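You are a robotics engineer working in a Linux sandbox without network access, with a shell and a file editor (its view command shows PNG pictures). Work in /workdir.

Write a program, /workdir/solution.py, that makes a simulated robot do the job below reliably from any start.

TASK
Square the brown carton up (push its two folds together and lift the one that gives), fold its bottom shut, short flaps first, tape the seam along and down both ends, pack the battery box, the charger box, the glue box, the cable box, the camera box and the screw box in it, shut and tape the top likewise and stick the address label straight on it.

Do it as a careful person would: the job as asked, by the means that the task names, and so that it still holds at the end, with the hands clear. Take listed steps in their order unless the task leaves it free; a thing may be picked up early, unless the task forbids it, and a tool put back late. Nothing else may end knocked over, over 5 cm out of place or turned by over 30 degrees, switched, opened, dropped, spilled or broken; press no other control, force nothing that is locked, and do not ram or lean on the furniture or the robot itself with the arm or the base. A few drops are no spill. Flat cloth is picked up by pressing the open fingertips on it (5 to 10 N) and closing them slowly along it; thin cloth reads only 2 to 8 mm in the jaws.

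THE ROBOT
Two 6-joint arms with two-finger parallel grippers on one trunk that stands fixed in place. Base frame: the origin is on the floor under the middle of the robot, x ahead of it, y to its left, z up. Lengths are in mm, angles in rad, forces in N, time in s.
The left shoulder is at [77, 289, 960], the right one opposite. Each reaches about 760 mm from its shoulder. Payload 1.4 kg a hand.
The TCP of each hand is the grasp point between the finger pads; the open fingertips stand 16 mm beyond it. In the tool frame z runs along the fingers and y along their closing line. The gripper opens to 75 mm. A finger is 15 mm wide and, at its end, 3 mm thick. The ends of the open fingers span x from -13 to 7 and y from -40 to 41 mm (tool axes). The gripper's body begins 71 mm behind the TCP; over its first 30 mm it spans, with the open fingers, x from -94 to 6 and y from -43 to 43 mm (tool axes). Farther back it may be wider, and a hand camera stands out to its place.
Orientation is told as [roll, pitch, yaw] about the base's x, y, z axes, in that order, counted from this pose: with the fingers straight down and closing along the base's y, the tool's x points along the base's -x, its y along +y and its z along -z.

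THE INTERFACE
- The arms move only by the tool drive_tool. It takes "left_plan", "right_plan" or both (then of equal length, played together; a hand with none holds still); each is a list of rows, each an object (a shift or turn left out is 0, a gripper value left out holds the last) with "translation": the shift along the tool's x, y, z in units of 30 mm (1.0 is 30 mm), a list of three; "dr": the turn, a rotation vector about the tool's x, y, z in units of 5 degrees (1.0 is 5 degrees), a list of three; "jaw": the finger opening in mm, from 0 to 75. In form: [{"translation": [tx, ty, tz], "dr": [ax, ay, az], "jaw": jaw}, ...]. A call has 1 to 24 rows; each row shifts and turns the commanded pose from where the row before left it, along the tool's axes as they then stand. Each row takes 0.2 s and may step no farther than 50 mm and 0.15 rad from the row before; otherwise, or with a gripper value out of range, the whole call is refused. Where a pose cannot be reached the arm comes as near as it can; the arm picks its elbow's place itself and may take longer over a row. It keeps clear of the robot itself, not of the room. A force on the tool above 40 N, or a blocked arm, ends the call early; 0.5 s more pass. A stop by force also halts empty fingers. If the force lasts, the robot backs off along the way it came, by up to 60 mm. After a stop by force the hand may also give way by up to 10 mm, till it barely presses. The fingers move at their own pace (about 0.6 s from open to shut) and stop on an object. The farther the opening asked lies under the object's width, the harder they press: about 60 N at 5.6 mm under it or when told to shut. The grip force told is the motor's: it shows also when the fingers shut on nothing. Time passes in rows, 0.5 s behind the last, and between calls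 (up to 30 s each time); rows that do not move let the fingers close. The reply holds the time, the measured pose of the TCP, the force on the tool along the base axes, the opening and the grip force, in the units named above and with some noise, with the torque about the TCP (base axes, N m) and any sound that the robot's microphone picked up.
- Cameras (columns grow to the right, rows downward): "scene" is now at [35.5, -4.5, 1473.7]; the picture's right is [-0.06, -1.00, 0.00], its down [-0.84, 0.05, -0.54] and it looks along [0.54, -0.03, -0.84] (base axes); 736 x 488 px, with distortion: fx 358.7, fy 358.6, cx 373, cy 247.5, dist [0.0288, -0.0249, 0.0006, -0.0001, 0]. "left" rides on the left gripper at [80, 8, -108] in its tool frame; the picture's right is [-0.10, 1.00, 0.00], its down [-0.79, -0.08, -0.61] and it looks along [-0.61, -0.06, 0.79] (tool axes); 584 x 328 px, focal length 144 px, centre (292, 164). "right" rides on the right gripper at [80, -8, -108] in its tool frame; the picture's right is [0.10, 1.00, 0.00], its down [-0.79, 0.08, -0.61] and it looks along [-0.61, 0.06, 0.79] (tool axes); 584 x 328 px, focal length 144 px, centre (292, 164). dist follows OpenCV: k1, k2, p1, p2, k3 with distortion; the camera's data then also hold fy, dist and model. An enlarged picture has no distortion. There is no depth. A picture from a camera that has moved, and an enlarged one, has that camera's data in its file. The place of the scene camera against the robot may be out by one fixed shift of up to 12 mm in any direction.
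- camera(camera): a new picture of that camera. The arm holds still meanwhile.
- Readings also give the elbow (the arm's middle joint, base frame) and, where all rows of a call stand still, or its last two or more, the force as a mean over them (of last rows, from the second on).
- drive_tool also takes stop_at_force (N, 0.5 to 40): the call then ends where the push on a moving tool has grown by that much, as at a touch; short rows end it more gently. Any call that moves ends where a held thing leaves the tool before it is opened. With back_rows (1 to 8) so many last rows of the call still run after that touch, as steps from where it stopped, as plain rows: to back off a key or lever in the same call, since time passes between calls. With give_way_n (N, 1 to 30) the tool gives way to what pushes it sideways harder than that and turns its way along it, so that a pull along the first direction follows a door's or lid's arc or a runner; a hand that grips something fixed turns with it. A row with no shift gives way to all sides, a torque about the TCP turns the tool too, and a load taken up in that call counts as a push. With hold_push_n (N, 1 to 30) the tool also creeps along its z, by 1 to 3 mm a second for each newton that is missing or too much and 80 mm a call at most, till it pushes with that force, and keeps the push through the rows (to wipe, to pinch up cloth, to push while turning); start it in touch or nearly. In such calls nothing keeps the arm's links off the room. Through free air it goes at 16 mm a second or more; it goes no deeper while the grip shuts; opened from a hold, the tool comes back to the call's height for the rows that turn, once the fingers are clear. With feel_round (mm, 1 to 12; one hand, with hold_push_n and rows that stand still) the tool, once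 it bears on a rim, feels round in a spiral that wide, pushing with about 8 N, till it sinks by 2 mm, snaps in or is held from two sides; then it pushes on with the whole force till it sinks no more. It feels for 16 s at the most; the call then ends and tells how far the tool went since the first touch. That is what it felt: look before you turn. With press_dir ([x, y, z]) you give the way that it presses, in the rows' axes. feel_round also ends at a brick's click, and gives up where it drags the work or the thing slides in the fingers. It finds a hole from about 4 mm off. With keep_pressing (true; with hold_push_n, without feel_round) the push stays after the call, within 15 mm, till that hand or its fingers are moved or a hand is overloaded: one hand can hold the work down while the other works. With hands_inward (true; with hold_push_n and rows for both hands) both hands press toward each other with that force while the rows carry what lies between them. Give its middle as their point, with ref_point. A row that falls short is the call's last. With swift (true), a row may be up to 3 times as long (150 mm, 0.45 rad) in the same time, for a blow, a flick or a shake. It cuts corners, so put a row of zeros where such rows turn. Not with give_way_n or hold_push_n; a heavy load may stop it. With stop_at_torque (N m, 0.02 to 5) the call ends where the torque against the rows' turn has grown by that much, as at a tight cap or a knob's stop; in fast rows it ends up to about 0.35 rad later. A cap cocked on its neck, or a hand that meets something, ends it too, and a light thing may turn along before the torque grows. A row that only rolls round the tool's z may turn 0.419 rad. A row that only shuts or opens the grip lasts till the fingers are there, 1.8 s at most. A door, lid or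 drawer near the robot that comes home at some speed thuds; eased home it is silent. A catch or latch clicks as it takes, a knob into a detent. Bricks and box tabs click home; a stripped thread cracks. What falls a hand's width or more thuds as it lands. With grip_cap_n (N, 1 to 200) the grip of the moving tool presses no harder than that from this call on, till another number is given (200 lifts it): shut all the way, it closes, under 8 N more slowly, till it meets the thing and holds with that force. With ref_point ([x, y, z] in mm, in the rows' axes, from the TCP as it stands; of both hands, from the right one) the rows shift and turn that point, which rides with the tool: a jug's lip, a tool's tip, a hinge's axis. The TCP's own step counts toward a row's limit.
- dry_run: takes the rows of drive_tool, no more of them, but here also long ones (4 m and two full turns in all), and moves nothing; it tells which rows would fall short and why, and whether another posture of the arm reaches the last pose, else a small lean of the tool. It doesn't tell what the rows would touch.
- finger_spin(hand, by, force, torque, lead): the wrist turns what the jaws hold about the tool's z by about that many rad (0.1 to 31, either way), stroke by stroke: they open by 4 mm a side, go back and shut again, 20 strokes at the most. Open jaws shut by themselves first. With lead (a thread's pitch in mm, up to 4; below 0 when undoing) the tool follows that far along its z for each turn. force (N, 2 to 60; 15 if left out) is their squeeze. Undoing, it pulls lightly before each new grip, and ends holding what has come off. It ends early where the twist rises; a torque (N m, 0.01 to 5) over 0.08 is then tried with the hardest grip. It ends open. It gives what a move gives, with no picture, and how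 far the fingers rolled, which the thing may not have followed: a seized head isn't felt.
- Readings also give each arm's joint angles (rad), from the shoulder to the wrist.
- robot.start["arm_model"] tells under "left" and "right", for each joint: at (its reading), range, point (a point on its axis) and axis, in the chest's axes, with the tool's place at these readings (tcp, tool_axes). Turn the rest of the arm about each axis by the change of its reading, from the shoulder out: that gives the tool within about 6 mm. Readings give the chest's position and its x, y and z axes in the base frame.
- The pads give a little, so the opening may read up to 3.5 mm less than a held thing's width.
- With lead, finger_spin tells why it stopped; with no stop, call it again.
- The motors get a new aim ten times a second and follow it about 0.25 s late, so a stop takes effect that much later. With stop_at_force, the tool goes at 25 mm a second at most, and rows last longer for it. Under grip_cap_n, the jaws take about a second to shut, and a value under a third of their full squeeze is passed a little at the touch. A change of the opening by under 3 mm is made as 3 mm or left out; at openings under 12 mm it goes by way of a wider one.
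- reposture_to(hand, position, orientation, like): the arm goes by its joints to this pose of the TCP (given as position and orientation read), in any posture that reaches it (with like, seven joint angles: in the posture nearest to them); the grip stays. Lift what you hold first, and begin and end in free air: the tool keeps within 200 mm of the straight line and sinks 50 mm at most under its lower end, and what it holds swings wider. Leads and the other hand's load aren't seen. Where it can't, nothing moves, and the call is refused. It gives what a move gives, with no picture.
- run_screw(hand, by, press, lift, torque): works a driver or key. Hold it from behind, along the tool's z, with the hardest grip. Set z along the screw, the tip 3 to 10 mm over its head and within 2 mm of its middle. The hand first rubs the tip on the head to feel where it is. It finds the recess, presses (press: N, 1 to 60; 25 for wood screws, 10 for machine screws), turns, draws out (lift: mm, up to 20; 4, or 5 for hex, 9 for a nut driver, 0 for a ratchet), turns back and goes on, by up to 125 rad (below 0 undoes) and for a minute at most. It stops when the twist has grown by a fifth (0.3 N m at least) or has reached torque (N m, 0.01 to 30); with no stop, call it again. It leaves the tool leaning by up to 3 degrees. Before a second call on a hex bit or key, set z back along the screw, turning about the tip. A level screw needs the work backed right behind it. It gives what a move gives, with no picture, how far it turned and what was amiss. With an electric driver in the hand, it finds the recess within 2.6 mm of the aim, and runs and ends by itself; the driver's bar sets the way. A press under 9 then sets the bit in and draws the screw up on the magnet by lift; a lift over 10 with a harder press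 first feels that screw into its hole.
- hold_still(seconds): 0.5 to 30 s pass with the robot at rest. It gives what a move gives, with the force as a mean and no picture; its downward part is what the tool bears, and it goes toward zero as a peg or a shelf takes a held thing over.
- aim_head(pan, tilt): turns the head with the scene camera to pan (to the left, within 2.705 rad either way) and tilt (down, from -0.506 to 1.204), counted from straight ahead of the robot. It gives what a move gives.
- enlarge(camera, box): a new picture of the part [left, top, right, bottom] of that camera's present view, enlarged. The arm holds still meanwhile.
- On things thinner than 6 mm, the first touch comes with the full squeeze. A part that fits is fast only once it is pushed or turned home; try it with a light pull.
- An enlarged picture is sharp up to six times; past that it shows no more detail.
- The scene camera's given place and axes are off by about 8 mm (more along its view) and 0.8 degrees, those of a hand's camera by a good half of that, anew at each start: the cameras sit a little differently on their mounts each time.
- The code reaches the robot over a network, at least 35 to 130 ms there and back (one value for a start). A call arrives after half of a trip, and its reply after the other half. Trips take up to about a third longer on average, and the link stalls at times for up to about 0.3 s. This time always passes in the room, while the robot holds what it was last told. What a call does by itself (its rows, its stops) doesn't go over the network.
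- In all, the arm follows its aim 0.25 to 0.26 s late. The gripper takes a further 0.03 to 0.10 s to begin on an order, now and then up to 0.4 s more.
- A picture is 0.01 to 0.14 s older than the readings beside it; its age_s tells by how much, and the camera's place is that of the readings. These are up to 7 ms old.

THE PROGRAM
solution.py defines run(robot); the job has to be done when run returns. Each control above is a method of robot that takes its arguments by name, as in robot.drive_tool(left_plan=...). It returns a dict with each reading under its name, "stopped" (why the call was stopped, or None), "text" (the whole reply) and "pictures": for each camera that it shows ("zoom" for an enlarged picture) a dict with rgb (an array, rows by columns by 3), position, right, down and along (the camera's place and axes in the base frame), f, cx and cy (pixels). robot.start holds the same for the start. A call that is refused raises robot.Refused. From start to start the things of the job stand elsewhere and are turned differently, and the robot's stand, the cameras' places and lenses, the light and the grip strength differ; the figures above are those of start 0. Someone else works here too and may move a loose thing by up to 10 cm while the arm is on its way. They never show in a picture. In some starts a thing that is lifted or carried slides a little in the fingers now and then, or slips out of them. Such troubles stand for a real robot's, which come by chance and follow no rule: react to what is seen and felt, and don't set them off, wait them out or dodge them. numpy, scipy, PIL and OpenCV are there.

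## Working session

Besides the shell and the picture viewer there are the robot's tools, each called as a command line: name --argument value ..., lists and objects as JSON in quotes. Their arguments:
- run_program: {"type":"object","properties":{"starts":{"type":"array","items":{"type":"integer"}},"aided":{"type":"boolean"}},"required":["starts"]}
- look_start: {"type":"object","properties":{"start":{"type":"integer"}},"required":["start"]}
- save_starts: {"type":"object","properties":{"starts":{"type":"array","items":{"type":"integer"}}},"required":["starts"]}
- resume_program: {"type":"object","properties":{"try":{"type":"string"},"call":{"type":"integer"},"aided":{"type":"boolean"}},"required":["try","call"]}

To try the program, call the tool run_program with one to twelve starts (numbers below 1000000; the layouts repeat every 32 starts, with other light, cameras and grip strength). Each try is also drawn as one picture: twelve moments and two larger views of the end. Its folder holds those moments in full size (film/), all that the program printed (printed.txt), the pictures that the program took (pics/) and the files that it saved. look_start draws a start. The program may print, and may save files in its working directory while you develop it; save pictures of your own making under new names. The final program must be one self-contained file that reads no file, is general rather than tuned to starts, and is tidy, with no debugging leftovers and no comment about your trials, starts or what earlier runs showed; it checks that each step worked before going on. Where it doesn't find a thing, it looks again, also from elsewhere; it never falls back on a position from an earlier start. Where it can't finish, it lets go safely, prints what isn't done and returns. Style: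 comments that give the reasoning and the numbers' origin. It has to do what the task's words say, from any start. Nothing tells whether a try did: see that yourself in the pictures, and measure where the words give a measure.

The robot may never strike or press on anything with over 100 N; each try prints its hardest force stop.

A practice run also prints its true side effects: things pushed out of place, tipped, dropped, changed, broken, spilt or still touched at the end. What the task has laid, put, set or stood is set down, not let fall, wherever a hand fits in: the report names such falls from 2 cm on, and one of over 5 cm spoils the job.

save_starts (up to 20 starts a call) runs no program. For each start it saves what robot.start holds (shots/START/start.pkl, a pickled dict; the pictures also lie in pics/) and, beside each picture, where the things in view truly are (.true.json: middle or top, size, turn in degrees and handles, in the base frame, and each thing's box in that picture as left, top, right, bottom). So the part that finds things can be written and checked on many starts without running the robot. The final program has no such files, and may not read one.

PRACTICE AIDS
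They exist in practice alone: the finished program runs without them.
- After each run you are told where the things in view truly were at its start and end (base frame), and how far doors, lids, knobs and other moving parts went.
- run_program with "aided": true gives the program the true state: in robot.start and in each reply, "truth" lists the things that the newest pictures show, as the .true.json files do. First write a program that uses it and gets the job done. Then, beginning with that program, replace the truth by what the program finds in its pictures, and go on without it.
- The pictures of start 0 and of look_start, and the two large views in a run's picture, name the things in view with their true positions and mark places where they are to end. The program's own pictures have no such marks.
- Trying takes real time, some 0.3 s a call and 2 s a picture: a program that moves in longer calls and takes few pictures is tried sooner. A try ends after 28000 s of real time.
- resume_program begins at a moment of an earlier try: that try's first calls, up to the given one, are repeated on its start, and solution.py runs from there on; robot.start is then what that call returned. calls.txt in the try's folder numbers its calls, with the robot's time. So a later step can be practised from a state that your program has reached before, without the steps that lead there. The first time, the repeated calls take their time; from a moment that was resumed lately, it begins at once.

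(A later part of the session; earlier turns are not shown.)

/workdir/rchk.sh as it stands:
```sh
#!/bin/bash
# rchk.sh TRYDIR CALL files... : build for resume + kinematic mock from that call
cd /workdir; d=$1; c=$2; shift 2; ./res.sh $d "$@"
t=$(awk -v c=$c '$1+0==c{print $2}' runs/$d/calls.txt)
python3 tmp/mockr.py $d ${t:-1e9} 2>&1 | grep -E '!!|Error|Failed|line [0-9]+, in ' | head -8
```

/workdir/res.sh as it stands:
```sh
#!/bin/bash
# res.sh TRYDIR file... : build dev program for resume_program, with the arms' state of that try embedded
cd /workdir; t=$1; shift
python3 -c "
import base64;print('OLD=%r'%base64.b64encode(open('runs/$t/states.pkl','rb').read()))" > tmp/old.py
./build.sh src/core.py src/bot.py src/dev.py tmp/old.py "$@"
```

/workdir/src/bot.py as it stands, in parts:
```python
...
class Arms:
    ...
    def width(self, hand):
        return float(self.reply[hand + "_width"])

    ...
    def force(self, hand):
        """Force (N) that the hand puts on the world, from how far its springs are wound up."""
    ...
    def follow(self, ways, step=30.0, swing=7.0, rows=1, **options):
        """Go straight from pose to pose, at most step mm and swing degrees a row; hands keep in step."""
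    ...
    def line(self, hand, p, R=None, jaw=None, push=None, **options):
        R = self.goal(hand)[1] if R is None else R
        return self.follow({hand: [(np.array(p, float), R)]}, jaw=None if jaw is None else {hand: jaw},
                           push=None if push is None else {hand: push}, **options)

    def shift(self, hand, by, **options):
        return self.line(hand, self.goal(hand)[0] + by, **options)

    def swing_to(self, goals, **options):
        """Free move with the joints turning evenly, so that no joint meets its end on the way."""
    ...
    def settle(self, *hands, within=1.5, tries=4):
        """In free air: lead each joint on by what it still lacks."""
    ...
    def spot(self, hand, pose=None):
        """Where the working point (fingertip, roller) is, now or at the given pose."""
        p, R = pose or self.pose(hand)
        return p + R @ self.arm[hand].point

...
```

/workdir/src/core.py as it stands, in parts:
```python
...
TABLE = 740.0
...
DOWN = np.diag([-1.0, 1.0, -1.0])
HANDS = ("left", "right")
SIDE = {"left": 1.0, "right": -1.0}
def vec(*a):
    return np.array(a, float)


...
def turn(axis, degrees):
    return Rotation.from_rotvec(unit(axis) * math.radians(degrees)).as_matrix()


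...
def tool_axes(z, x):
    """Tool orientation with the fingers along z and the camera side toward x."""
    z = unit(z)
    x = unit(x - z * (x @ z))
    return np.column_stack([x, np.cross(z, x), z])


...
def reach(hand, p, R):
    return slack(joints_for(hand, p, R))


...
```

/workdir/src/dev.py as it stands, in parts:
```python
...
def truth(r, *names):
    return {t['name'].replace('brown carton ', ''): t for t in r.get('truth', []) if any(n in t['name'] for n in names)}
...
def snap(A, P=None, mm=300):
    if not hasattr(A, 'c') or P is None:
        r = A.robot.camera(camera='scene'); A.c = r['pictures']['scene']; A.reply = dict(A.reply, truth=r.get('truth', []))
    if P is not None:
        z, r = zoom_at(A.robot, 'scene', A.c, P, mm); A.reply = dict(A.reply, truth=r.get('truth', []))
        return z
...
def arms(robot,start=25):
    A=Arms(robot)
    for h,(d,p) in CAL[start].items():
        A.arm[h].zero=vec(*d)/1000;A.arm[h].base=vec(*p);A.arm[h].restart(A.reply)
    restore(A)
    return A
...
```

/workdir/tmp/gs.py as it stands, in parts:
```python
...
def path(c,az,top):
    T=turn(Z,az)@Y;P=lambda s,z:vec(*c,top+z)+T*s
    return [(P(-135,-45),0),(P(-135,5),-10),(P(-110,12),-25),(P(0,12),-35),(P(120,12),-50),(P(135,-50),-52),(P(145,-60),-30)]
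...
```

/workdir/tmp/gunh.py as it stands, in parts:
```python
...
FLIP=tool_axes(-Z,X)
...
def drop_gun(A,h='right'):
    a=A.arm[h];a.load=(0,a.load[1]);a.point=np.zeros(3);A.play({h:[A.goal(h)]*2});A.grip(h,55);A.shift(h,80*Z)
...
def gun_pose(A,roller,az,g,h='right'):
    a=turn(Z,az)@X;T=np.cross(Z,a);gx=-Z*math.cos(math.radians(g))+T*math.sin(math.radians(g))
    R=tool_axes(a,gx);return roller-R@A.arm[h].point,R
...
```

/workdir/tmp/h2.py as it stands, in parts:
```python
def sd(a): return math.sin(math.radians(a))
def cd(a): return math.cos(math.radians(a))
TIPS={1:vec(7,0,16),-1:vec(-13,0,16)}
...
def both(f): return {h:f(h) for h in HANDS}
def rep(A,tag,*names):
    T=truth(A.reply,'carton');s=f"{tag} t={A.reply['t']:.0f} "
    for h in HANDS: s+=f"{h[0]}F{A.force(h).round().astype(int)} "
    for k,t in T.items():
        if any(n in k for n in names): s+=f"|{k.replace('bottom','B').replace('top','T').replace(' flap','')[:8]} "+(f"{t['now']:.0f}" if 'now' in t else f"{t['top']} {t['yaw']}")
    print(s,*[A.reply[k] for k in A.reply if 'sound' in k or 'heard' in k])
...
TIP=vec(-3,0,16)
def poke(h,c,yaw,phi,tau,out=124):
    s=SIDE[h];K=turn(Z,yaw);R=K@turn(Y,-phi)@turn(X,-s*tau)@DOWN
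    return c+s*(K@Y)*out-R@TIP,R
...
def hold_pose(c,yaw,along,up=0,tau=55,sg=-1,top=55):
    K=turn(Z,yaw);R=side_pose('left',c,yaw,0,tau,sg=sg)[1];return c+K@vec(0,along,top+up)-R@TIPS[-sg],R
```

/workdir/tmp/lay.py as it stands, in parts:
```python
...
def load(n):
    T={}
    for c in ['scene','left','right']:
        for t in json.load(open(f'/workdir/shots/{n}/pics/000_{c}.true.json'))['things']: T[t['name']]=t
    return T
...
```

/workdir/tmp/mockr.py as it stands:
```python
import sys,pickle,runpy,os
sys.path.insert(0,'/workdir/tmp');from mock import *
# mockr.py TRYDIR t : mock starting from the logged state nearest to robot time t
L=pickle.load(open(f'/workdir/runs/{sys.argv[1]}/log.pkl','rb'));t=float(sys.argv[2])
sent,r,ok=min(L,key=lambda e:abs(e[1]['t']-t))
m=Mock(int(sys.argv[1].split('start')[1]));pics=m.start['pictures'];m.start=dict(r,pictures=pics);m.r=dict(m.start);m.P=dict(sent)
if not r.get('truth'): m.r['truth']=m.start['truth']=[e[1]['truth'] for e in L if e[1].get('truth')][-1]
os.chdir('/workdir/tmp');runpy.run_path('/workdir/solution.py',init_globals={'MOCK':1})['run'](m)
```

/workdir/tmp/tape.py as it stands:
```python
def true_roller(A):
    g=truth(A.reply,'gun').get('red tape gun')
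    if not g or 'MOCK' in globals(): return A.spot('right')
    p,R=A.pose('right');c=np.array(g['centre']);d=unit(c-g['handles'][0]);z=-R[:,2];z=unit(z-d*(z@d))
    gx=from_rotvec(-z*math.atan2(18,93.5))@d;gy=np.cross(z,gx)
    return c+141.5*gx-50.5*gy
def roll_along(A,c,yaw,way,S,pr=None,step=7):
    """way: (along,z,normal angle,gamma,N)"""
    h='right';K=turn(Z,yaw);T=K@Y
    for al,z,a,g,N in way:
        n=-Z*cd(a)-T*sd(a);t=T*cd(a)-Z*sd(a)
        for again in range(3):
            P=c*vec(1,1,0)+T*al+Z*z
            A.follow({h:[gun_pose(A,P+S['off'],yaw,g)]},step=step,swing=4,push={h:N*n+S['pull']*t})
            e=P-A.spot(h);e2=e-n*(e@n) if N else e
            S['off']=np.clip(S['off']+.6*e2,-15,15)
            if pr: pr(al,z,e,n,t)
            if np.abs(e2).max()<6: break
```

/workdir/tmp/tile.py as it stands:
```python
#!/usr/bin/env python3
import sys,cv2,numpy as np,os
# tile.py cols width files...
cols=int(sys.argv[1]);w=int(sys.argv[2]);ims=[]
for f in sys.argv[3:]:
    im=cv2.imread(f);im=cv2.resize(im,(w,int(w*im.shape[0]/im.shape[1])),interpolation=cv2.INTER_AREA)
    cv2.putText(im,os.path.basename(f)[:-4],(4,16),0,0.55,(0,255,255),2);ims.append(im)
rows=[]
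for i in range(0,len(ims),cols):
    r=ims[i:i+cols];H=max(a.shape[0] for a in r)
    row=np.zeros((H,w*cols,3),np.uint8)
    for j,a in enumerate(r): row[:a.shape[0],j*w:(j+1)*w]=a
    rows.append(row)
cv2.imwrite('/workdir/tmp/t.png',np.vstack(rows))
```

View /workdir/tmp/t.png

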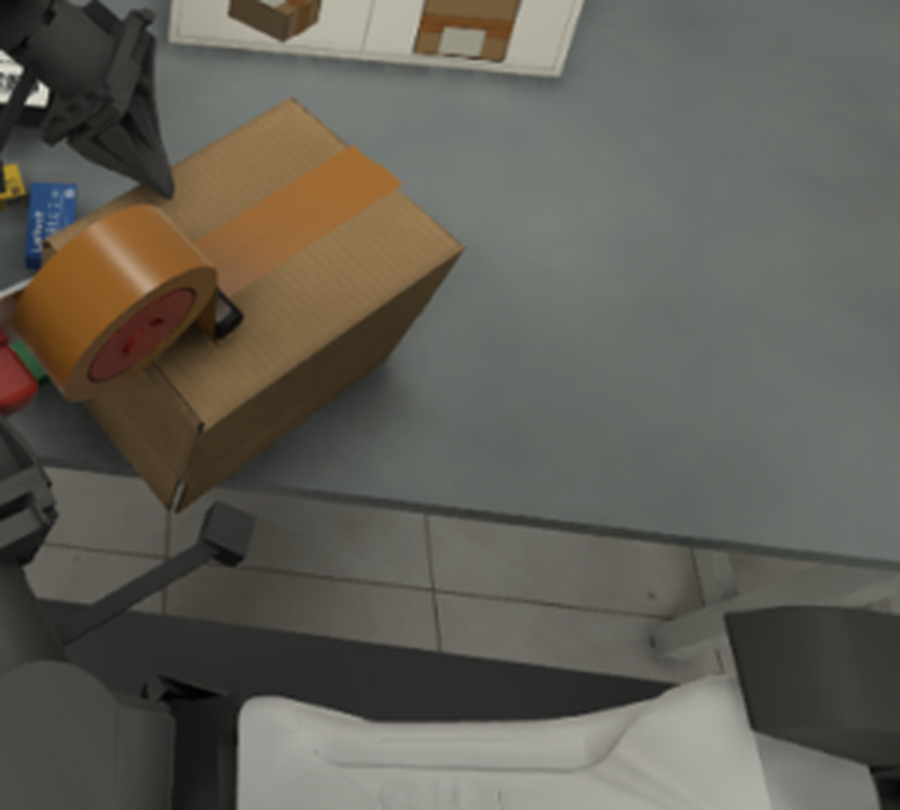

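```bash
cd /workdir
cat > tmp/k5.py <<'EOF'
def hold2(c,yaw,top,up=0,al=30,tau=52,la=80):
    K=turn(Z,yaw);d=turn(Z,la)@X;R=tool_axes(-d*sd(tau)-Z*cd(tau),-d)@turn(Z,90)
    return c*vec(1,1,0)+K@vec(66,al,top+up)-R@TIP,R
def heard(A): return ' '.join(str(A.reply[k]) for k in A.reply if 'sound' in k or 'heard' in k)
class Strip:
    def __init__(s,A,c,yaw):
        s.A,s.c,s.yaw=A,c*vec(1,1,0),yaw;s.K=turn(Z,yaw);s.T=s.K@Y;s.side=0.
    def at(s): return s.K.T@(s.A.spot('right')-s.c)
    def pose(s,al,z,g): return gun_pose(s.A,s.c+s.K@vec(s.side,al,z),s.yaw,g)
    def go(s,al,z,g,f=(0,0),step=7):
        s.A.follow({'right':[s.pose(al,z,g)]},step=step,swing=4,push={'right':f[0]*s.T+f[1]*Z})
        p=s.at();s.side=float(np.clip(s.side-.5*p[0],-12,12))
        ins=truth(s.A.reply,'inside').get('inside',{}).get('top')
        print(round(al),round(z),g,'>',p.round().astype(int),(s.K.T@(true_roller(s.A)-s.c)).round().astype(int),ins and (s.K.T@(vec(*ins)-s.c)).round().astype(int),heard(s.A))
        return p[1],p[2]
MK='MOCK' in globals()
@logged
def run(robot):
    A=arms(robot);snap(A);h='right'
    c,yaw=vec(417,-80,876),42;K=turn(Z,yaw);T=K@Y;top=930
    S=Strip(A,c,yaw);W=lambda al,z:S.c+K@vec(0,al,z)
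    A.arm['left'].point=TIPS[1]
    A.swing_to({'left':hold_pose(c,yaw,45,75)},jaw={'left':75});A.settle('left',within=2,tries=2)
    A.line('left',*hold_pose(c,yaw,45,44),step=10,jaw=68)
    for up,w,F in ((32,58,5),(18,48,9),(0,42,11)):
        A.line('left',*hold_pose(c,yaw,45,up),push=-F*Z-(2.5 if F>10 else 0)*T,step=6,jaw=w,rows=2)
    A.swing_to({h:S.pose(-200,930,25)})
    A.follow({h:[S.pose(-160,875,25)]});A.settle(h,within=3);snap(A);assert A.width(h)>15
    p,R=A.pose(h);A.arm[h].point=R.T@(true_roller(A)-p);print(A.arm[h].point)
    A.follow({h:[S.pose(-150,875,25)]});A.settle(h,within=3)
    al,z=S.go(-135,top-55,25,(4,0))
    wall,z=S.go(al,top-55,25,(4,0))
    wall,z=S.go(wall,top-12,25,(4,1))
    for up in range(-6,24,4):
        al,z=S.go(wall,top+up,25,(4,1))
        if al>wall+10: break
    al,z=S.go(al+8,top+12,22,(1,-4))
    al,z=S.go(wall+105,z,20,(1,-6))
    A.shift('left',40*Z,push=0*Z,step=10);A.arm['left'].point=TIP
    A.swing_to({'left':hold2(c,yaw,top,40)},jaw={'left':0});A.line('left',*hold2(c,yaw,top),push=-11*Z,step=6)
    al,z=S.go(wall+175,z,0,(1,-6))
    al,high=S.go(wall+235,z,-50,(1,-5))
    for a in range(245,285,4):
        al,z=S.go(wall+a,high,-55,(1,-4))
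        if z<high-8: break
    al,z=S.go(al,z-5,-58,(-4,-1))
    al,z=S.go(al,top-52,-58,(-4,-1))
    far=al
    for a,dz,g in ((8,4,-40),(14,12,-25),(14,22,-25),(14,32,-25),(14,42,-20)):
        S.go(far+a,top-52-dz,g,(0,-1))
        if 'snap' in heard(A): break
    S.go(far+40,top-60,-25,step=12);S.go(far+40,top+50,-25,step=15)
    A.shift('left',vec(0,30,40),push=0*Z);A.swing_to({'left':(vec(300,450,1000),turn(Z,30)@DOWN)})
    A.follow({h:[S.pose(-200,1000,0)]});snap(A);snap(A,W(40,900),200)
    rep(A,'','inside','bottom')
EOF
./rchk.sh 050_start25 186 tmp/h2.py tmp/gunh.py tmp/tape.py tmp/k5.py
```

```text
(no output)
```

resume_program --try "050_start25" --call 186 --aided true

```text
start 25: the program ran to its end; ended at 379 s after 48 calls; force stops 0; side effects: order gun is still touched; picture: runs/055_start25/film.png
truly, at the start (base frame, mm): battery box middle [387.0, 116.0, 749.0], turned -144.0 degrees; brown carton inside top [445.0, -105.0, 828.0], turned -90.0 degrees; charger box middle [601.0, 267.0, 757.0], turned 140.0 degrees; glue box middle [444.0, 211.0, 753.0], turned -178.0 degrees; cable box middle [515.0, 85.0, 752.0], turned -2.0 degrees; camera box middle [432.0, 336.0, 751.0], turned -15.0 degrees; screw box middle [550.0, 158.0, 750.0], turned -67.0 degrees; address label middle [665.0, 150.0, 815.0], turned -90.0 degrees; brown carton left bottom flap middle [400.0, -70.0, 749.0], turned to 0.0 degrees (shut 90.0, open 0.0); brown carton front bottom flap middle [396.0, -105.0, 742.0], turned to 0.0 degrees (shut 90.0, open 0.0); brown carton left wall middle [490.0, -70.0, 749.0], turned to 2.0 degrees (shut 90.0, open 0.0); brown carton back bottom flap middle [396.0, -275.0, 752.0], turned to 0.0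 degrees (shut 90.0, open 0.0); brown carton back wall middle [490.0, -275.0, 752.0], turned to 178.0 degrees (shut 90.0, open 0.0); brown carton left top flap middle [580.0, -70.0, 749.0], turned to 0.0 degrees (shut 90.0, open 0.0); brown carton front top flap middle [584.0, -105.0, 742.0], turned to 0.0 degrees (shut 90.0, open 0.0); brown carton back top flap middle [584.0, -275.0, 752.0], turned to 0.0 degrees (shut 90.0, open 0.0)
truly, at the end (base frame, mm): brown carton middle [339.0, -128.0, 876.0], turned -49.0 degrees; battery box middle [387.0, 116.0, 749.0], turned -144.0 degrees; brown carton inside top [404.0, -71.0, 921.0], turned -49.0 degrees; charger box middle [601.0, 267.0, 757.0], turned 140.0 degrees; glue box middle [444.0, 211.0, 753.0], turned -178.0 degrees; cable box middle [515.0, 95.0, 752.0], turned 4.0 degrees; camera box middle [432.0, 336.0, 751.0], turned -15.0 degrees; screw box middle [550.0, 158.0, 750.0], turned -67.0 degrees; address label middle [665.0, 150.0, 815.0], turned -90.0 degrees; red tape gun middle [578.0, -268.0, 1145.0], turned -32.0 degrees; brown carton right bottom flap middle [454.0, -129.0, 922.0], turned to 92.1 degrees (shut 90.0, open 0.0); brown carton right wall middle [483.0, -161.0, 876.0], turned to 91.4 degrees (shut 90.0, open 0.0); brown carton front bottom flap middle [371.0, -99.0, 927.0], turned to 90.3 degrees (shut 90.0, open 0.0); brown carton back bottom flap middle [434.0, -39.0, 927.0], turned to 90.3 degrees (shut 90.0, open 0.0); brown carton back wall middle [467.0, -11.0, 876.0], turned to 88.6 degrees (shut 90.0, open 0.0); brown carton left bottom flap middle [352.0, -9.0, 921.0], turned to 92.8 degrees (shut 90.0, open 0.0)
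truly, parts that move: brown carton left bottom flap turns from 90 (shut) to 0 (open) degrees: 0 at the start, 0 to 92.9 on the way, 92.8 at the end; brown carton front bottom flap turns from 90 (shut) to 0 (open) degrees: 0 at the start, 0 to 90.4 on the way, 90.3 at the end; brown carton left wall turns from 90 (shut) to 0 (open) degrees: 2 at the start, 2 to 92 on the way, 91.4 at the end; brown carton back bottom flap turns from 90 (shut) to 0 (open) degrees: 0 at the start, 0 to 90.4 on the way, 90.3 at the end; brown carton back wall turns from 90 (shut) to 0 (open) degrees: 178 at the start, 88 to 178 on the way, 88.6 at the end; brown carton left top flap turns from 90 (shut) to 0 (open) degrees: 0 at the start, 0 to 0.8 on the way, 0.7 at the end; brown carton front top flap turns from 90 (shut) to 0 (open) degrees: 0 at the start, 0 to 0 on the way, 0 at the end; brown carton back top flap turns from 90 (shut) to 0 (open) degrees: 0 at the start, 0 to 0 on the way, 0 at the end
restored 302.2 302.2
[193.52  23.94   3.6 ]
-135 875 25 > [  -3 -125  879] [  -3 -129  877] [ -1   3 921] 
-125 875 25 > [   2 -124  878] [   2 -130  876] [ -1   3 921] 
-124 918 25 > [   2 -116  925] [   0 -120  922] [ -3  12 921] 
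-116 924 25 > [   0 -111  928] [  -2 -117  927] [ -3  15 922] rip
-116 928 25 > [   2 -105  939] [   0 -109  938] [ -3  15 921] rip
-97 942 22 > [ -7 -81 942] [-10 -82 942] [ -3  15 921] rip
-11 942 20 > [ -3  -3 941] [ -4  -6 941] [ -3  15 921] rip, rip
59 941 0 > [  3  62 940] [  0  58 941] [ -4  15 921] rip, rip, rip, rip
119 940 -50 > [  7 128 938] [  2 122 940] [ -4  15 921] rip
129 938 -55 > [  3 137 937] [  0 132 940] [ -4  15 921] 
133 938 -55 > [  3 141 938] [  0 135 940] [ -4  15 921] 
137 938 -55 > [  1 151 933] [ -2 148 933] [ -4  15 921] 
141 938 -55 > [ -1 158 922] [ -3 155 923] [ -4  15 921] 
158 917 -58 > [ -7 154 914] [ -9 153 916] [ -4  15 921] 
154 878 -58 > [ -2 154 875] [ -6 154 876] [ -4  15 921] rip
162 874 -40 > [ -6 160 866] [-10 157 865] [ -4  15 921] 
168 866 -25 > [  0 174 862] [ -2 171 861] [ -4  15 921] 
168 856 -25 > [  6 180 858] [  4 177 857] [ -4  15 921] 
168 846 -25 > [  8 186 853] [  4 183 852] [ -4  15 921] 
168 836 -20 > [ 10 198 855] [  9 195 853] [ -4  15 921] 
194 870 -25 > [-10 193 869] [-15 189 866] [ -4  15 921] 
194 980 -25 > [ -2 194 981] [ -7 193 978] [ -4  15 921] snap
 t=379 lF[ 0  0 -1] rF[0 0 0] |inside [404.0, -71.0, 921.0] -49.0|right B 92|front B 90|back B 90|left B 93
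```

```bash
cd /workdir && ls runs/055_start25/pics; python3 tmp/tile.py 2 640 $(ls runs/055_start25/pics/*.png | tail -2) runs/055_start25/film/08* runs/055_start25/film/09*; ls runs/055_start25/film
```

```text
234_scene.json
234_scene.png
246_scene.json
246_scene.png
284_scene.json
284_scene.png
285_zoom.json
285_zoom.png
00_300s.png
01_302s.png
02_302s.png
03_319s.png
04_319s.png
05_336s.png
06_336s.png
07_354s.png
08_375s.png
09_379s.png
10_379s.png
11_379s.png
```

View /workdir/tmp/t.png

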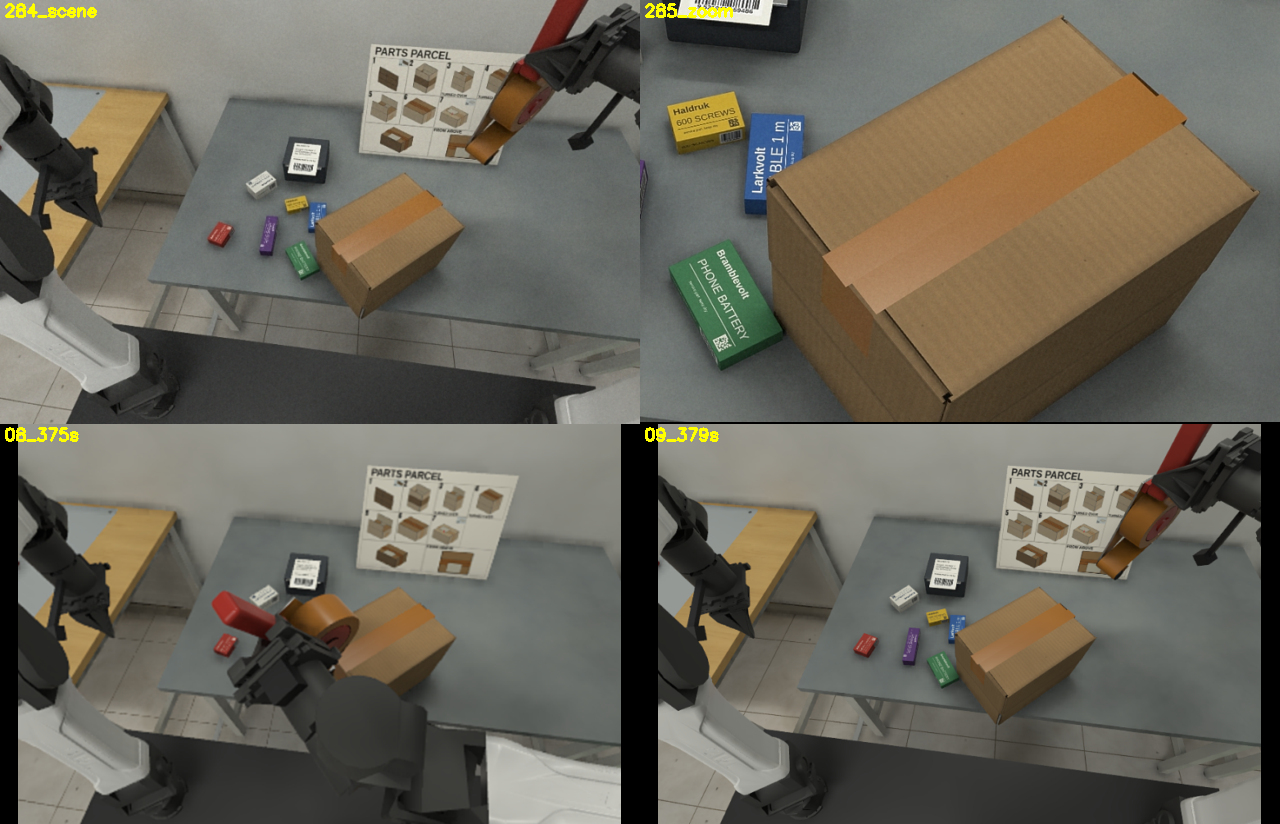

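```bash
cd /workdir
cat tmp/lay.py; python3 tmp/lay.py; cat tmp/e5.py tmp/e6.py tmp/e7.py tmp/f5.py tmp/f7.py tmp/k3.py
```

```text
import json,numpy as np,cv2,math
def load(n):
    T={}
    for c in ['scene','left','right']:
        for t in json.load(open(f'/workdir/shots/{n}/pics/000_{c}.true.json'))['things']: T[t['name']]=t
    return T
if __name__=='__main__':
  ims=[]
  for n in range(32):
    T=load(n);im=np.full((190,330,3),255,np.uint8)
    px=lambda p:(int((550-p[1])/4),int((900-p[0])/4))
    def rect(c,sz,yaw,col,th=1):
        a=math.radians(yaw);u=np.array([math.cos(a),math.sin(a)]);v=np.array([-u[1],u[0]]);c=np.array(c[:2])
        cv2.polylines(im,[np.array([px(c+u*i*sz[0]/2+v*j*sz[1]/2) for i,j in((1,1),(1,-1),(-1,-1),(-1,1))])],True,col,th)
    for x in range(200,900,200): cv2.line(im,px((x,550)),px((x,-770)),(225,225,225))
    for y in range(-600,600,300): cv2.line(im,px((900,y)),px((150,y)),(225,225,225) if y else (150,150,150))
    for k,t in T.items():
        if k.endswith('box'): rect(t['centre'],t['size'],t['yaw'],(255,0,0))
        elif 'label' in k or 'gun' in k: rect(t['centre'],t['size'],t['yaw'],(0,160,0))
        elif 'inside' in k:
            a=math.radians(t['yaw']+90);u=np.array([math.cos(a),math.sin(a)]);v=np.array([-u[1],u[0]]);o=np.array(t['top'][:2])+45*u
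            rect(o-85*v,(273,410),t['yaw']+90,(0,100,200));rect(o,(273,240),t['yaw']+90,(0,60,120),2)
    cv2.putText(im,str(n),(5,20),0,.6,(0,0,255),2);cv2.rectangle(im,(0,0),(329,189),(0,0,0));ims.append(im)
  cv2.imwrite('/workdir/tmp/t.png',np.vstack([np.hstack(ims[i:i+4]) for i in range(0,32,4)]))
@logged
def run(robot):
    A=arms(robot)
    C=vec(490,-150,800)
    RL=turn(Y,-34)@turn(X,-25)@turn(Z,-90)@DOWN; RR=turn(Y,-10)@turn(X,40)@DOWN
    A.swing_to({'left':(vec(400,100,900),DOWN),'right':(tcp(vec(460,-415,840),RR),RR)},jaw={'left':0,'right':0})
    snap(A,C,350)
    o,K=frame(A);P=lambda y,z,x=0:o+K@vec(x,y,z)
    A.swing_to({'left':(tcp(P(-25,800,-160),RL),RL)})
    A.follow({'left':[(tcp(P(-25,765,-160),RL),RL)],'right':[(tcp(P(-305,760,-35),RR),RR)]})
    A.settle(*HANDS)
    A.follow({'left':[(tcp(P(-25,736,-160),RL),RL)],'right':[(tcp(P(-305,736,-35),RR),RR)]},step=4);st(A,'table')
    zl=tip(A,'left')[2];zr=tip(A,'right')[2];print(zl,zr)
    A.line('left',tcp(P(-25,zl+6,-150),RL));A.settle('left')
    A.line('left',tcp(P(-25,zl+6,-131),RL),step=4);A.settle('left');print(tip(A,'left'))
    A.line('left',tcp(P(-25,zl+3,-131),RL),push=vec(3,0,-14),rows=5);st(A,'press',('left wall','inside'),['left']);print(tip(A,'left'))
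    o,K=frame(A)
    A.line('right',tcp(P(-305,zr,-35),RR),RR,step=10)
    A.line('right',tcp(P(-288,zr,-35),RR),RR,push=4*Y,step=4);st(A,'in',('left wall','inside'),['right'])
    def at(th,f=1):
        t=math.radians(th)
        fold=P(-120-172*math.cos(t),zr+2+172*math.sin(t),-35)
        tp=fold+RR[:,2]*min(4+th,25)
        A.line('right',tcp(tp,RR),RR,push=f*vec(0,4 if th<12 else 2,1.5*math.cos(t)),step=6);st(A,th,('left wall','inside','left bottom'),['right'])
    for th in [5,10,15,20,30,40,50,60,70,80,90]:
        at(th)
        if th>10 and truth(A.reply,'left wall')['left wall']['now']<4: return
    snap(A,C,350)
    for th in [80,70,60,50]: at(th,0)
@logged
def run(robot):
    A=arms(robot)
    C=vec(490,-150,800)
    RR=A.goal('right')[1];zr=742.5
    snap(A,C,350)
    o,K=frame(A);P=lambda y,z,x=0:o+K@vec(x,y,z)
    A.line('right',tcp(P(-300,zr,-35),RR),RR,push=-4*Z,rows=3);print(tip(A,'right'))
    A.line('right',tcp(P(-286,zr,-35),RR),RR,push=vec(0,6,-4),step=3);print(tip(A,'right'));st(A,'in',('left wall','inside'),['right'])
    robot.camera(camera='right')
    def at(th,f=1):
        t=math.radians(th)
        fold=P(-120-172*math.cos(t),zr+2+172*math.sin(t),-35)
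        tp=fold+RR[:,2]*min(4+th,25)
        A.line('right',tcp(tp,RR),RR,push=f*vec(0,3 if th<12 else 1.5,1*math.cos(t)),step=4);st(A,th,('left wall','inside','left bottom'),['right'])
    for th in [3,6,10,15,20,30,40,50,60,70,80,90]:
        at(th)
        if th>10 and truth(A.reply,'left wall')['left wall']['now']<4: return
    snap(A,C,350)
    for th in [80,70,60,50]: at(th,0)
def wall(A):
    T=truth(A.reply,' wall')
    for k in ('left wall','right wall'):
        if k in T: return T[k]['now']
    return 180-T['back wall']['now']
@logged
def run(robot):
    A=arms(robot)
    RR=A.goal('right')[1];zr=742.5
    snap(A)
    o,K=frame(A);P=lambda y,z,x=0:o+K@vec(x,y,z)
    def at(th,f=1):
        t=math.radians(th)
        tp=P(-120-150*math.cos(t)-8*math.sin(t),744+150*math.sin(t)-8*math.cos(t),-20)
        A.line('right',tcp(tp,RR),RR,push=f*1.5*vec(0,math.sin(t),math.cos(t)),step=8);print(th,'wall',wall(A),A.force('right').round(1),A.lag('right').round(),truth(A.reply,'inside')['inside']['top'])
    for top in (120,145,165):
        for th in range(90,top+1,15): at(th)
        A.reply=robot.hold_still(seconds=2)
        for th in range(top-15,30,-15):
            at(th,0)
            if wall(A)>th+10: break
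        A.reply=robot.hold_still(seconds=5);print('rest',wall(A))
        for t2 in range(th,90,20): at(t2)
@logged
def run(robot):
    A=arms(robot);snap(A)
    c0=vec(510.5,-75,829);L=turn(Z,4)@Y
    def pr(tag):
        T=truth(A.reply,'left wall','right wall','left bottom','right bottom')
        print(tag,*[np.r_[A.spot(h).round(),A.force(h).round()].astype(int) for h in HANDS],*[np.array(T[k]['centre'],int) for k in ('left wall','right wall','right bottom flap') if k in T],[t['now'] for k,t in T.items() if 'wall' in k][:1])
    A.follow(both(lambda h:[side_pose(h,c0+30*Z,4,68,52,145)]),jaw=both(lambda h:0))
    for h in HANDS: A.arm[h].point=TIP
    A.swing_to(both(lambda h:poke(h,c0+30*Z,4,70,42,150)))
    P=lambda c,p=70,o=125:both(lambda h:[poke(h,c,4,p,42,o)])
    A.follow(P(c0,70,140));A.settle(*HANDS,within=2,tries=2);A.follow(P(c0),step=5)
    A.follow(P(c0,70,123),rows=4,push=both(lambda h:-SIDE[h]*10*L));pr('sq')
    A.follow(P(c0+30*Z,70,123),step=8);pr('up')
    for a in (4,8,15,30,45,60,75,90):
        c=vec(510-110*a/90,-75+30*a/90,TABLE+30+87*cd(a)+137*sd(a));A.follow(P(c,70-a,123),swing=3,step=10);pr(a)
        if abs(A.force('left')[1])<4: return
    A.follow(P(vec(400,-45,876),-20,123),step=5);pr('down')
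    A.follow(P(vec(400,-45,876),-20,123),push=both(lambda h:0*Z),rows=4);A.follow(P(vec(400,-45,876),-20,150),step=6);rep(A,'free','left wall','flap')
@logged
def run(robot):
    A=arms(robot);snap(A)
    c,yaw=upright(A);K=turn(Z,yaw)
    def go(ths,F=3,r=68):
        t=ths[-1]
        A.follow(both(lambda h:[short_pose(h,c,yaw,t,r=r if t<100 else r-(t-100)*.3,tau=28 if t<100 else 28-(t-100)*.3) for t in ths]),step=8,push=both(lambda h:F*K@vec(0,-SIDE[h]*cd(t),-sd(t))))
    def pr(tag): rep(A,tag,'left wall','left bottom','right bottom','inside');print('    ',*[A.lag(h).round() for h in HANDS])
    go([0],2)
    for t in (20,40,60,90,120,140,155): go([t-10,t]);pr(t)
    go([130,100,70,50],0);pr('back')
    go([70,100,130,155]);A.reply=robot.hold_still(seconds=4);pr('held')
    go([130,100,70,50],0);pr('back');A.reply=robot.hold_still(seconds=20);pr('later')
def carry(A,way,phi,F=10,tau=42,step=10):
    """way: (centre,yaw,roll)"""
    P=lambda w,o=123:both(lambda h:poke(h,w[0],w[1],phi-w[2],tau,o));L=lambda w:turn(Z,w[1])@Y
    one=lambda g:both(lambda h:[g[h]])
    for h in HANDS: A.arm[h].point=TIP
    w=way[0];A.swing_to(P((w[0]+30*Z,*w[1:]),155),jaw=both(lambda h:0))
    A.follow(one(P(w,140)));A.settle(*HANDS,within=2,tries=2);A.follow(one(P(w,125)),step=5)
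    A.follow(one(P(w)),rows=4,push=both(lambda h:-SIDE[h]*F*L(w)))
    for w in way[1:]: A.follow(one(P(w)),step=step,swing=3,push=both(lambda h:-SIDE[h]*F*L(w)))
    A.follow(one(P(w)),rows=4,push=both(lambda h:0*Z));A.follow(one(P(w,150)),step=6)
@logged
def run(robot):
    A=arms(robot);snap(A)
    c,yaw=upright(A);K=turn(Z,yaw)
    up=lambda g,d:(g[0]+d,g[1])
    def pr(tag): rep(A,tag,'front bottom','back bottom','inside')
    P=lambda h,t,off=3:long_pose(h,c,yaw,t,r=70 if t<50 else 70-(t-50)*.4,dy=0,off=off,phi=10 if h=='left' else 0)
    A.follow(both(lambda h:[P(h,0,18)]));A.follow(both(lambda h:[P(h,0)]),step=6,push=both(lambda h:2*SIDE[h]*K@X))
    fold(A,P,lambda h,t:K@vec(SIDE[h]*cd(t),0,-sd(t)),[12,25,40,55,72,90],5)
    A.follow(both(lambda h:[P(h,90)]),rows=2,push=both(lambda h:-9*Z));A.reply=robot.hold_still(seconds=6)
    A.follow(both(lambda h:[P(h,70),P(h,45),up(P(h,45),vec(0,SIDE[h]*20,25)),up(P(h,45),vec(0,SIDE[h]*170,25))]),push=both(lambda h:0*Z),step=12)
    snap(A);pr('creased');c,yaw=upright(A);c1=vec(405,-80,876)
    carry(A,[(c,yaw,0)]+[(c+(c1-c)*t+6*Z,yaw+(45-yaw)*t,0) for t in (0,.25,.5,.75,1)]+[(c1,45,0)],55)
    A.follow({'left':[up(A.goal('left'),vec(0,40,100))],'right':[up(A.goal('right'),vec(-60,-110,30))]});snap(A);pr('turned')
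    take_gun(A);pr('gun')
```

View /workdir/tmp/t.png

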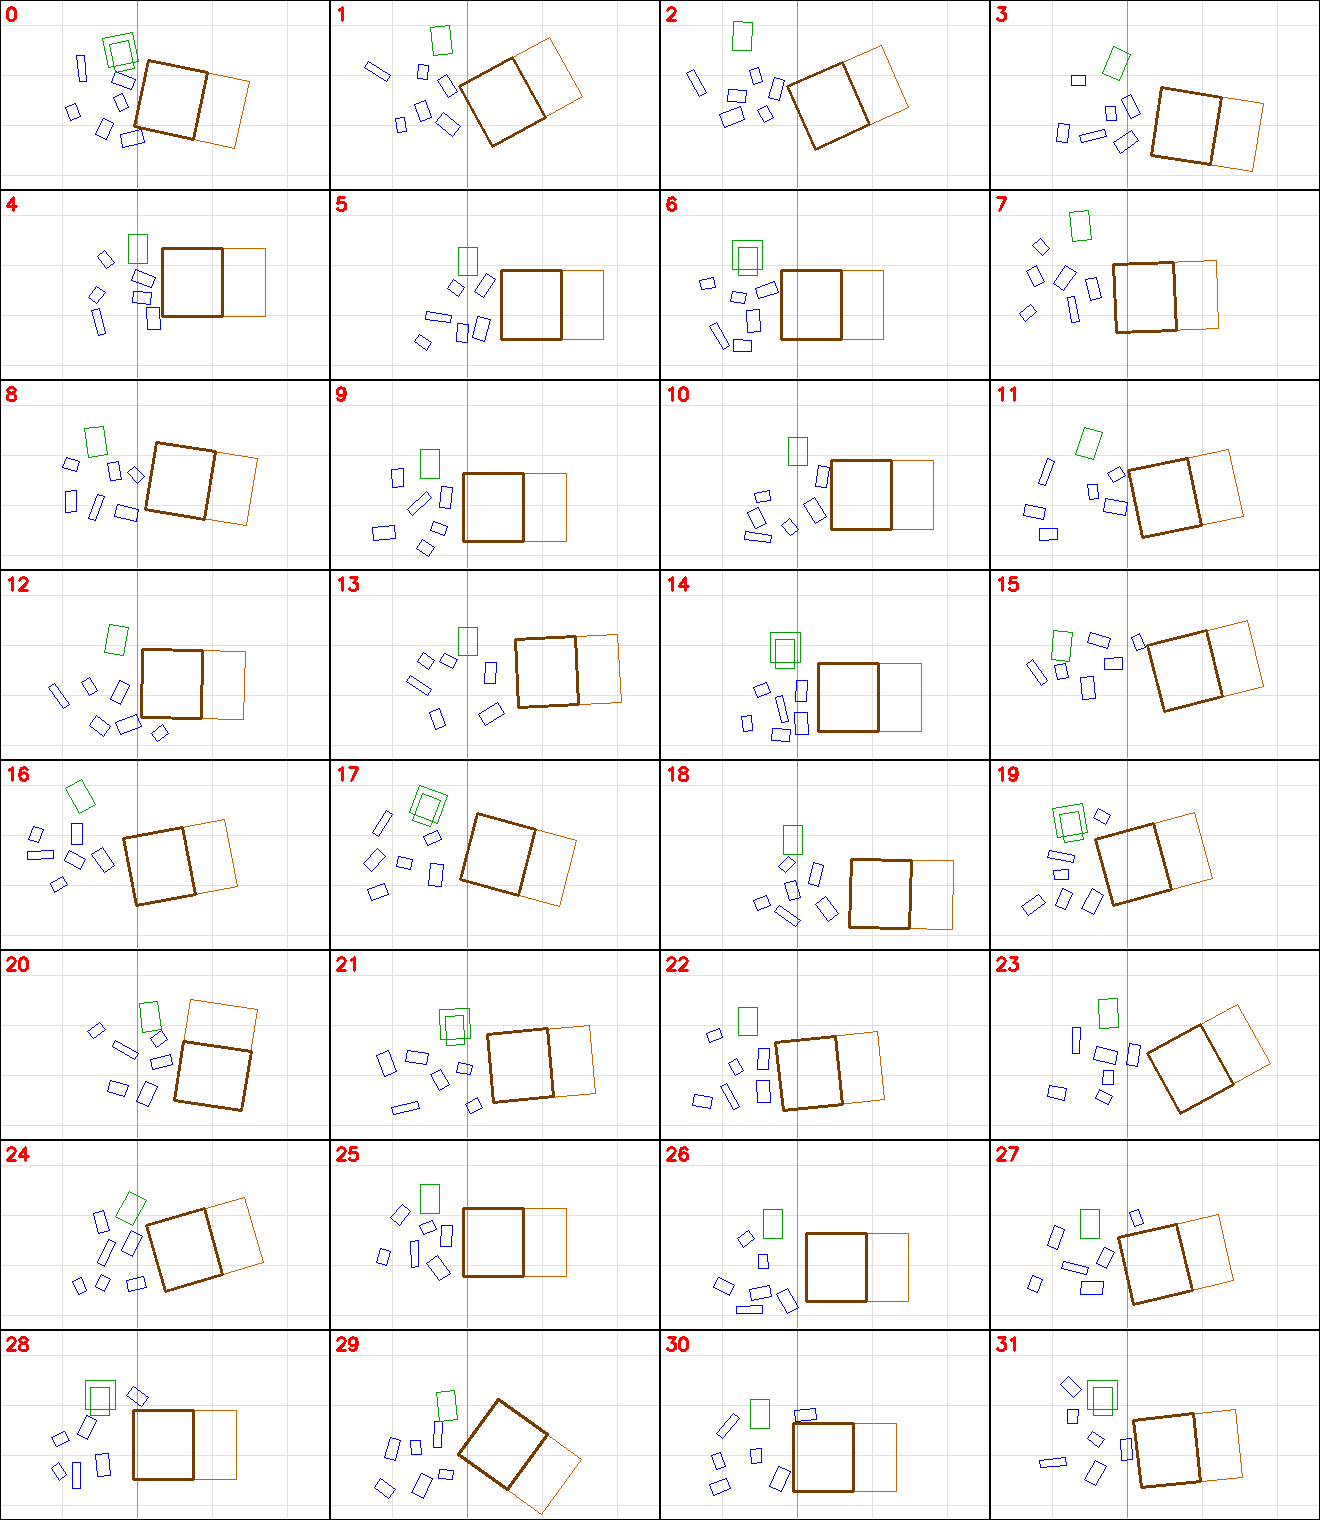

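```bash
cd /workdir && cat > tmp/m1.py <<'EOF'
import sys;sys.path.insert(0,'tmp')
exec(open('src/core.py').read());from lay import load
np.set_printoptions(precision=0,suppress=True,linewidth=200)
cnt={}
for n in range(32):
    T=load(n);out=[]
    for k,t in T.items():
        if not k.endswith('box'): continue
        c=np.array(t['centre']);best=None
        for h in HANDS:
          for q in range(4):
            if q%2 and t['size'][0]>62: continue
            for tau in range(-45,46,5):
              for sig in range(-30,31,10):
                R=turn(Z,t['yaw']+90*q)@DOWN@turn(Y,tau)@turn(X,sig);p=vec(c[0],c[1],745)-R@vec(-3,0,16)
                cost=abs(tau)+2.5*abs(sig)+(40 if h=='right' else 0)
                if (best is None or cost<best[0]) and min(reach(h,p,R),reach(h,p+45*Z,R))>.04: best=(cost,h[0],q,tau,sig)
        if best is None or best[0]>15: out.append((k[:4],int(c[0]),int(c[1]),best and best[1:]))
    print(n,out)
EOF
python3 tmp/m1.py; cat tmp/rect.py | head -40
```

```text
0 [('glue', 626, 223, ('l', 2, -20, 0)), ('cabl', 577, 56, ('l', 2, 0, 10))]
1 [('glue', 615, 360, ('l', 2, -25, 0)), ('cabl', 556, 81, ('l', 0, -20, 0)), ('came', 611, 178, ('l', 0, -20, 0))]
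2 []
3 []
4 [('cabl', 545, -24, ('l', 0, 10, 10)), ('scre', 622, 127, ('l', 2, 20, 0))]
5 [('cabl', 518, -70, ('l', 0, -25, 0))]
6 []
7 [('came', 673, 345, ('l', 0, -35, 0))]
8 []
9 []
10 [('cabl', 513, -99, ('l', 0, -30, 0))]
11 []
12 []
13 [('cabl', 488, -93, ('l', 2, -25, 0))]
14 []
15 [('cabl', 618, 113, ('l', 0, 0, -20)), ('scre', 611, -43, ('l', 1, -45, 0))]
16 []
17 [('glue', 646, 340, ('l', 2, -30, 0)), ('scre', 588, 140, ('l', 0, -20, 0))]
18 []
19 [('came', 673, 101, ('l', 1, -40, 0))]
20 [('cabl', 452, -96, ('l', 2, -20, 0)), ('came', 543, -86, ('l', 0, -35, 0))]
21 []
22 []
23 []
24 []
25 []
26 []
27 [('scre', 587, -37, ('l', 3, -40, 0))]
28 [('char', 634, 0, ('l', 0, 0, -30))]
29 []
30 [('cabl', 560, -31, ('l', 2, -40, 0))]
31 [('char', 671, 226, ('l', 2, -45, 0))]
import sys;sys.path.insert(0,'src')
exec(open('src/core.py').read());exec(open('src/dev.py').read())
K=pickle.load(open('runs/007_start12/gunpics.pkl','rb'))
G=vec(405,-540,0);g=turn(Z,29)
def rect(c,z,x0,x1,y0,y1,s):
    xs=np.arange(x0,x1,1/s);ys=np.arange(y1,y0,-1/s)
    P=G+np.stack([*np.meshgrid(xs,ys),np.full((len(ys),len(xs)),z)],-1)@g.T
    uv=project(c,P).astype(np.float32)
    im=cv2.remap(c['rgb'][:,:,::-1].copy(),uv[...,0]-.5,uv[...,1]-.5,cv2.INTER_CUBIC)
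    for x in range(x0,x1,20):
        cv2.line(im,(int((x-x0)*s),0),(int((x-x0)*s),10),(0,255,255));cv2.putText(im,str(x),(int((x-x0)*s),24),0,.4,(0,255,255))
        for y in range(y0,y1,20): cv2.circle(im,(int((x-x0)*s),int((y1-y)*s)),1,(0,255,255),-1)
    for y in range(y0,y1,20): cv2.putText(im,str(y),(0,int((y1-y)*s)),0,.4,(0,255,255))
    return im
a=rect(K[0],794,-180,200,-100,100,3);b=rect(K[0],742,-180,200,-100,100,3)
cv2.imwrite('tmp/t.png',np.vstack([a,b]))
```

```bash
cd /workdir && cat > tmp/h3.py <<'EOF'
MK='MOCK' in globals()
def heard(A): return ' '.join(str(A.reply[k]) for k in A.reply if 'sound' in k or 'heard' in k)
def carry(A,way,phi,F=10,tau=42,step=10,pr=None):
    """way: (point between the fingers,yaw,roll)"""
    P=lambda w,o=123:both(lambda h:poke(h,w[0],w[1],phi[h]-w[2],tau,o));L=lambda w:turn(Z,w[1])@Y
    one=lambda g:both(lambda h:[g[h]])
    for h in HANDS: A.arm[h].point=TIP
    w=way[0];A.swing_to(P((w[0]+20*Z,*w[1:]),165),jaw=both(lambda h:0))
    A.follow(one(P(w,140)));A.settle(*HANDS,within=2,tries=2);A.follow(one(P(w,125)),step=5)
    A.follow(one(P(w)),rows=4,push=both(lambda h:-SIDE[h]*F*L(w)))
    for w in way[1:]:
        A.follow(one(P(w)),step=step,swing=3,push=both(lambda h:-SIDE[h]*F*L(w)+.7*Z))
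        if pr: pr(w)
    A.follow(one(P(w)),rows=4,push=both(lambda h:0*Z));A.follow(one(P(w,165)),step=8)
def flip(A,c,yaw,c1,yaw1,below,ahead,off,pr=None,phi=70):
    """c: poke point; below/ahead: its distance to the lower and far faces"""
    way=[(c,yaw,0),(c+20*Z,yaw,0)]
    for a in (15,30,45,60,75,90):
        t=a/90;p=c+(c1-c)*t;p[2]=TABLE+20+below*cd(a)+ahead*sd(a);way.append((p,yaw+(yaw1-yaw)*t,a))
    way.append((p-21*Z,yaw1,90));carry(A,way,both(lambda h:phi),pr=pr)
def walls(A):
    T=truth(A.reply,' wall');return {k:(t['centre'],t.get('tilt'),t['now']) for k,t in T.items()}
EOF
cat > tmp/k6.py <<'EOF'
@logged
def run(robot):
    A=arms(robot);snap(A);h='right'
    R=turn(Z,40)@FLIP;p=vec(385,-560,769)
    A.swing_to({h:(p+120*Z,R)});A.line(h,p+15*Z,step=20);A.line(h,p-3*Z,step=5);drop_gun(A);snap(A);print(truth(A.reply,'gun'))
    c,yaw=vec(404,-71,876),41;c1=vec(400,-55,876)
    A.swing_to({'left':(vec(350,200,1000),DOWN),'right':(vec(450,-330,1000),DOWN)})
    carry(A,[(c,yaw,0)]+[(c+(c1-c)*t+6*Z,yaw*(1-t),0) for t in (0,.25,.5,.75,1)]+[(c1,0,0)],dict(left=15,right=55));snap(A);print(walls(A))
    pr=lambda w:print(w[2],*[np.r_[A.spot(h).round(),A.force(h).round()].astype(int) for h in HANDS],truth(A.reply,'inside').get('inside',{}).get('top'))
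    flip(A,c1-13*Z,0,c1,0,124,87,0,pr);snap(A);print(walls(A))
    flip(A,vec(400,-55,827),0,c1,0,87,68,0,pr);snap(A);print(walls(A))
    A.swing_to({'left':(vec(350,250,950),DOWN),'right':(vec(350,-350,950),DOWN)});snap(A);snap(A,vec(400,0,800),300);rep(A,'','flap','inside')
EOF
tail -3 runs/055_start25/calls.txt; ./rchk.sh 055_start25 234 tmp/h2.py tmp/gunh.py tmp/h3.py tmp/k6.py
```

```text
232 378.6 s drive_tool
233 378.7 s camera
234 378.8 s enlarge
  File "/workdir/tmp/mockr.py", line 8, in <module>
  File "/workdir/solution.py", line 418, in run
  File "/workdir/solution.py", line 587, in run
  File "/workdir/solution.py", line 304, in swing_to
    raise Failed(f"the {hand} hand cannot reach {np.round(goals[hand][0])}")
<run_path>.Failed: the right hand cannot reach [ 450. -330. 1000.]
```

```bash
cd /workdir && sed -i "s/vec(450,-330,1000)/vec(400,-330,950)/" tmp/k6.py && ./rchk.sh 055_start25 234 tmp/h2.py tmp/gunh.py tmp/h3.py tmp/k6.py
```

```text
(no output)
```

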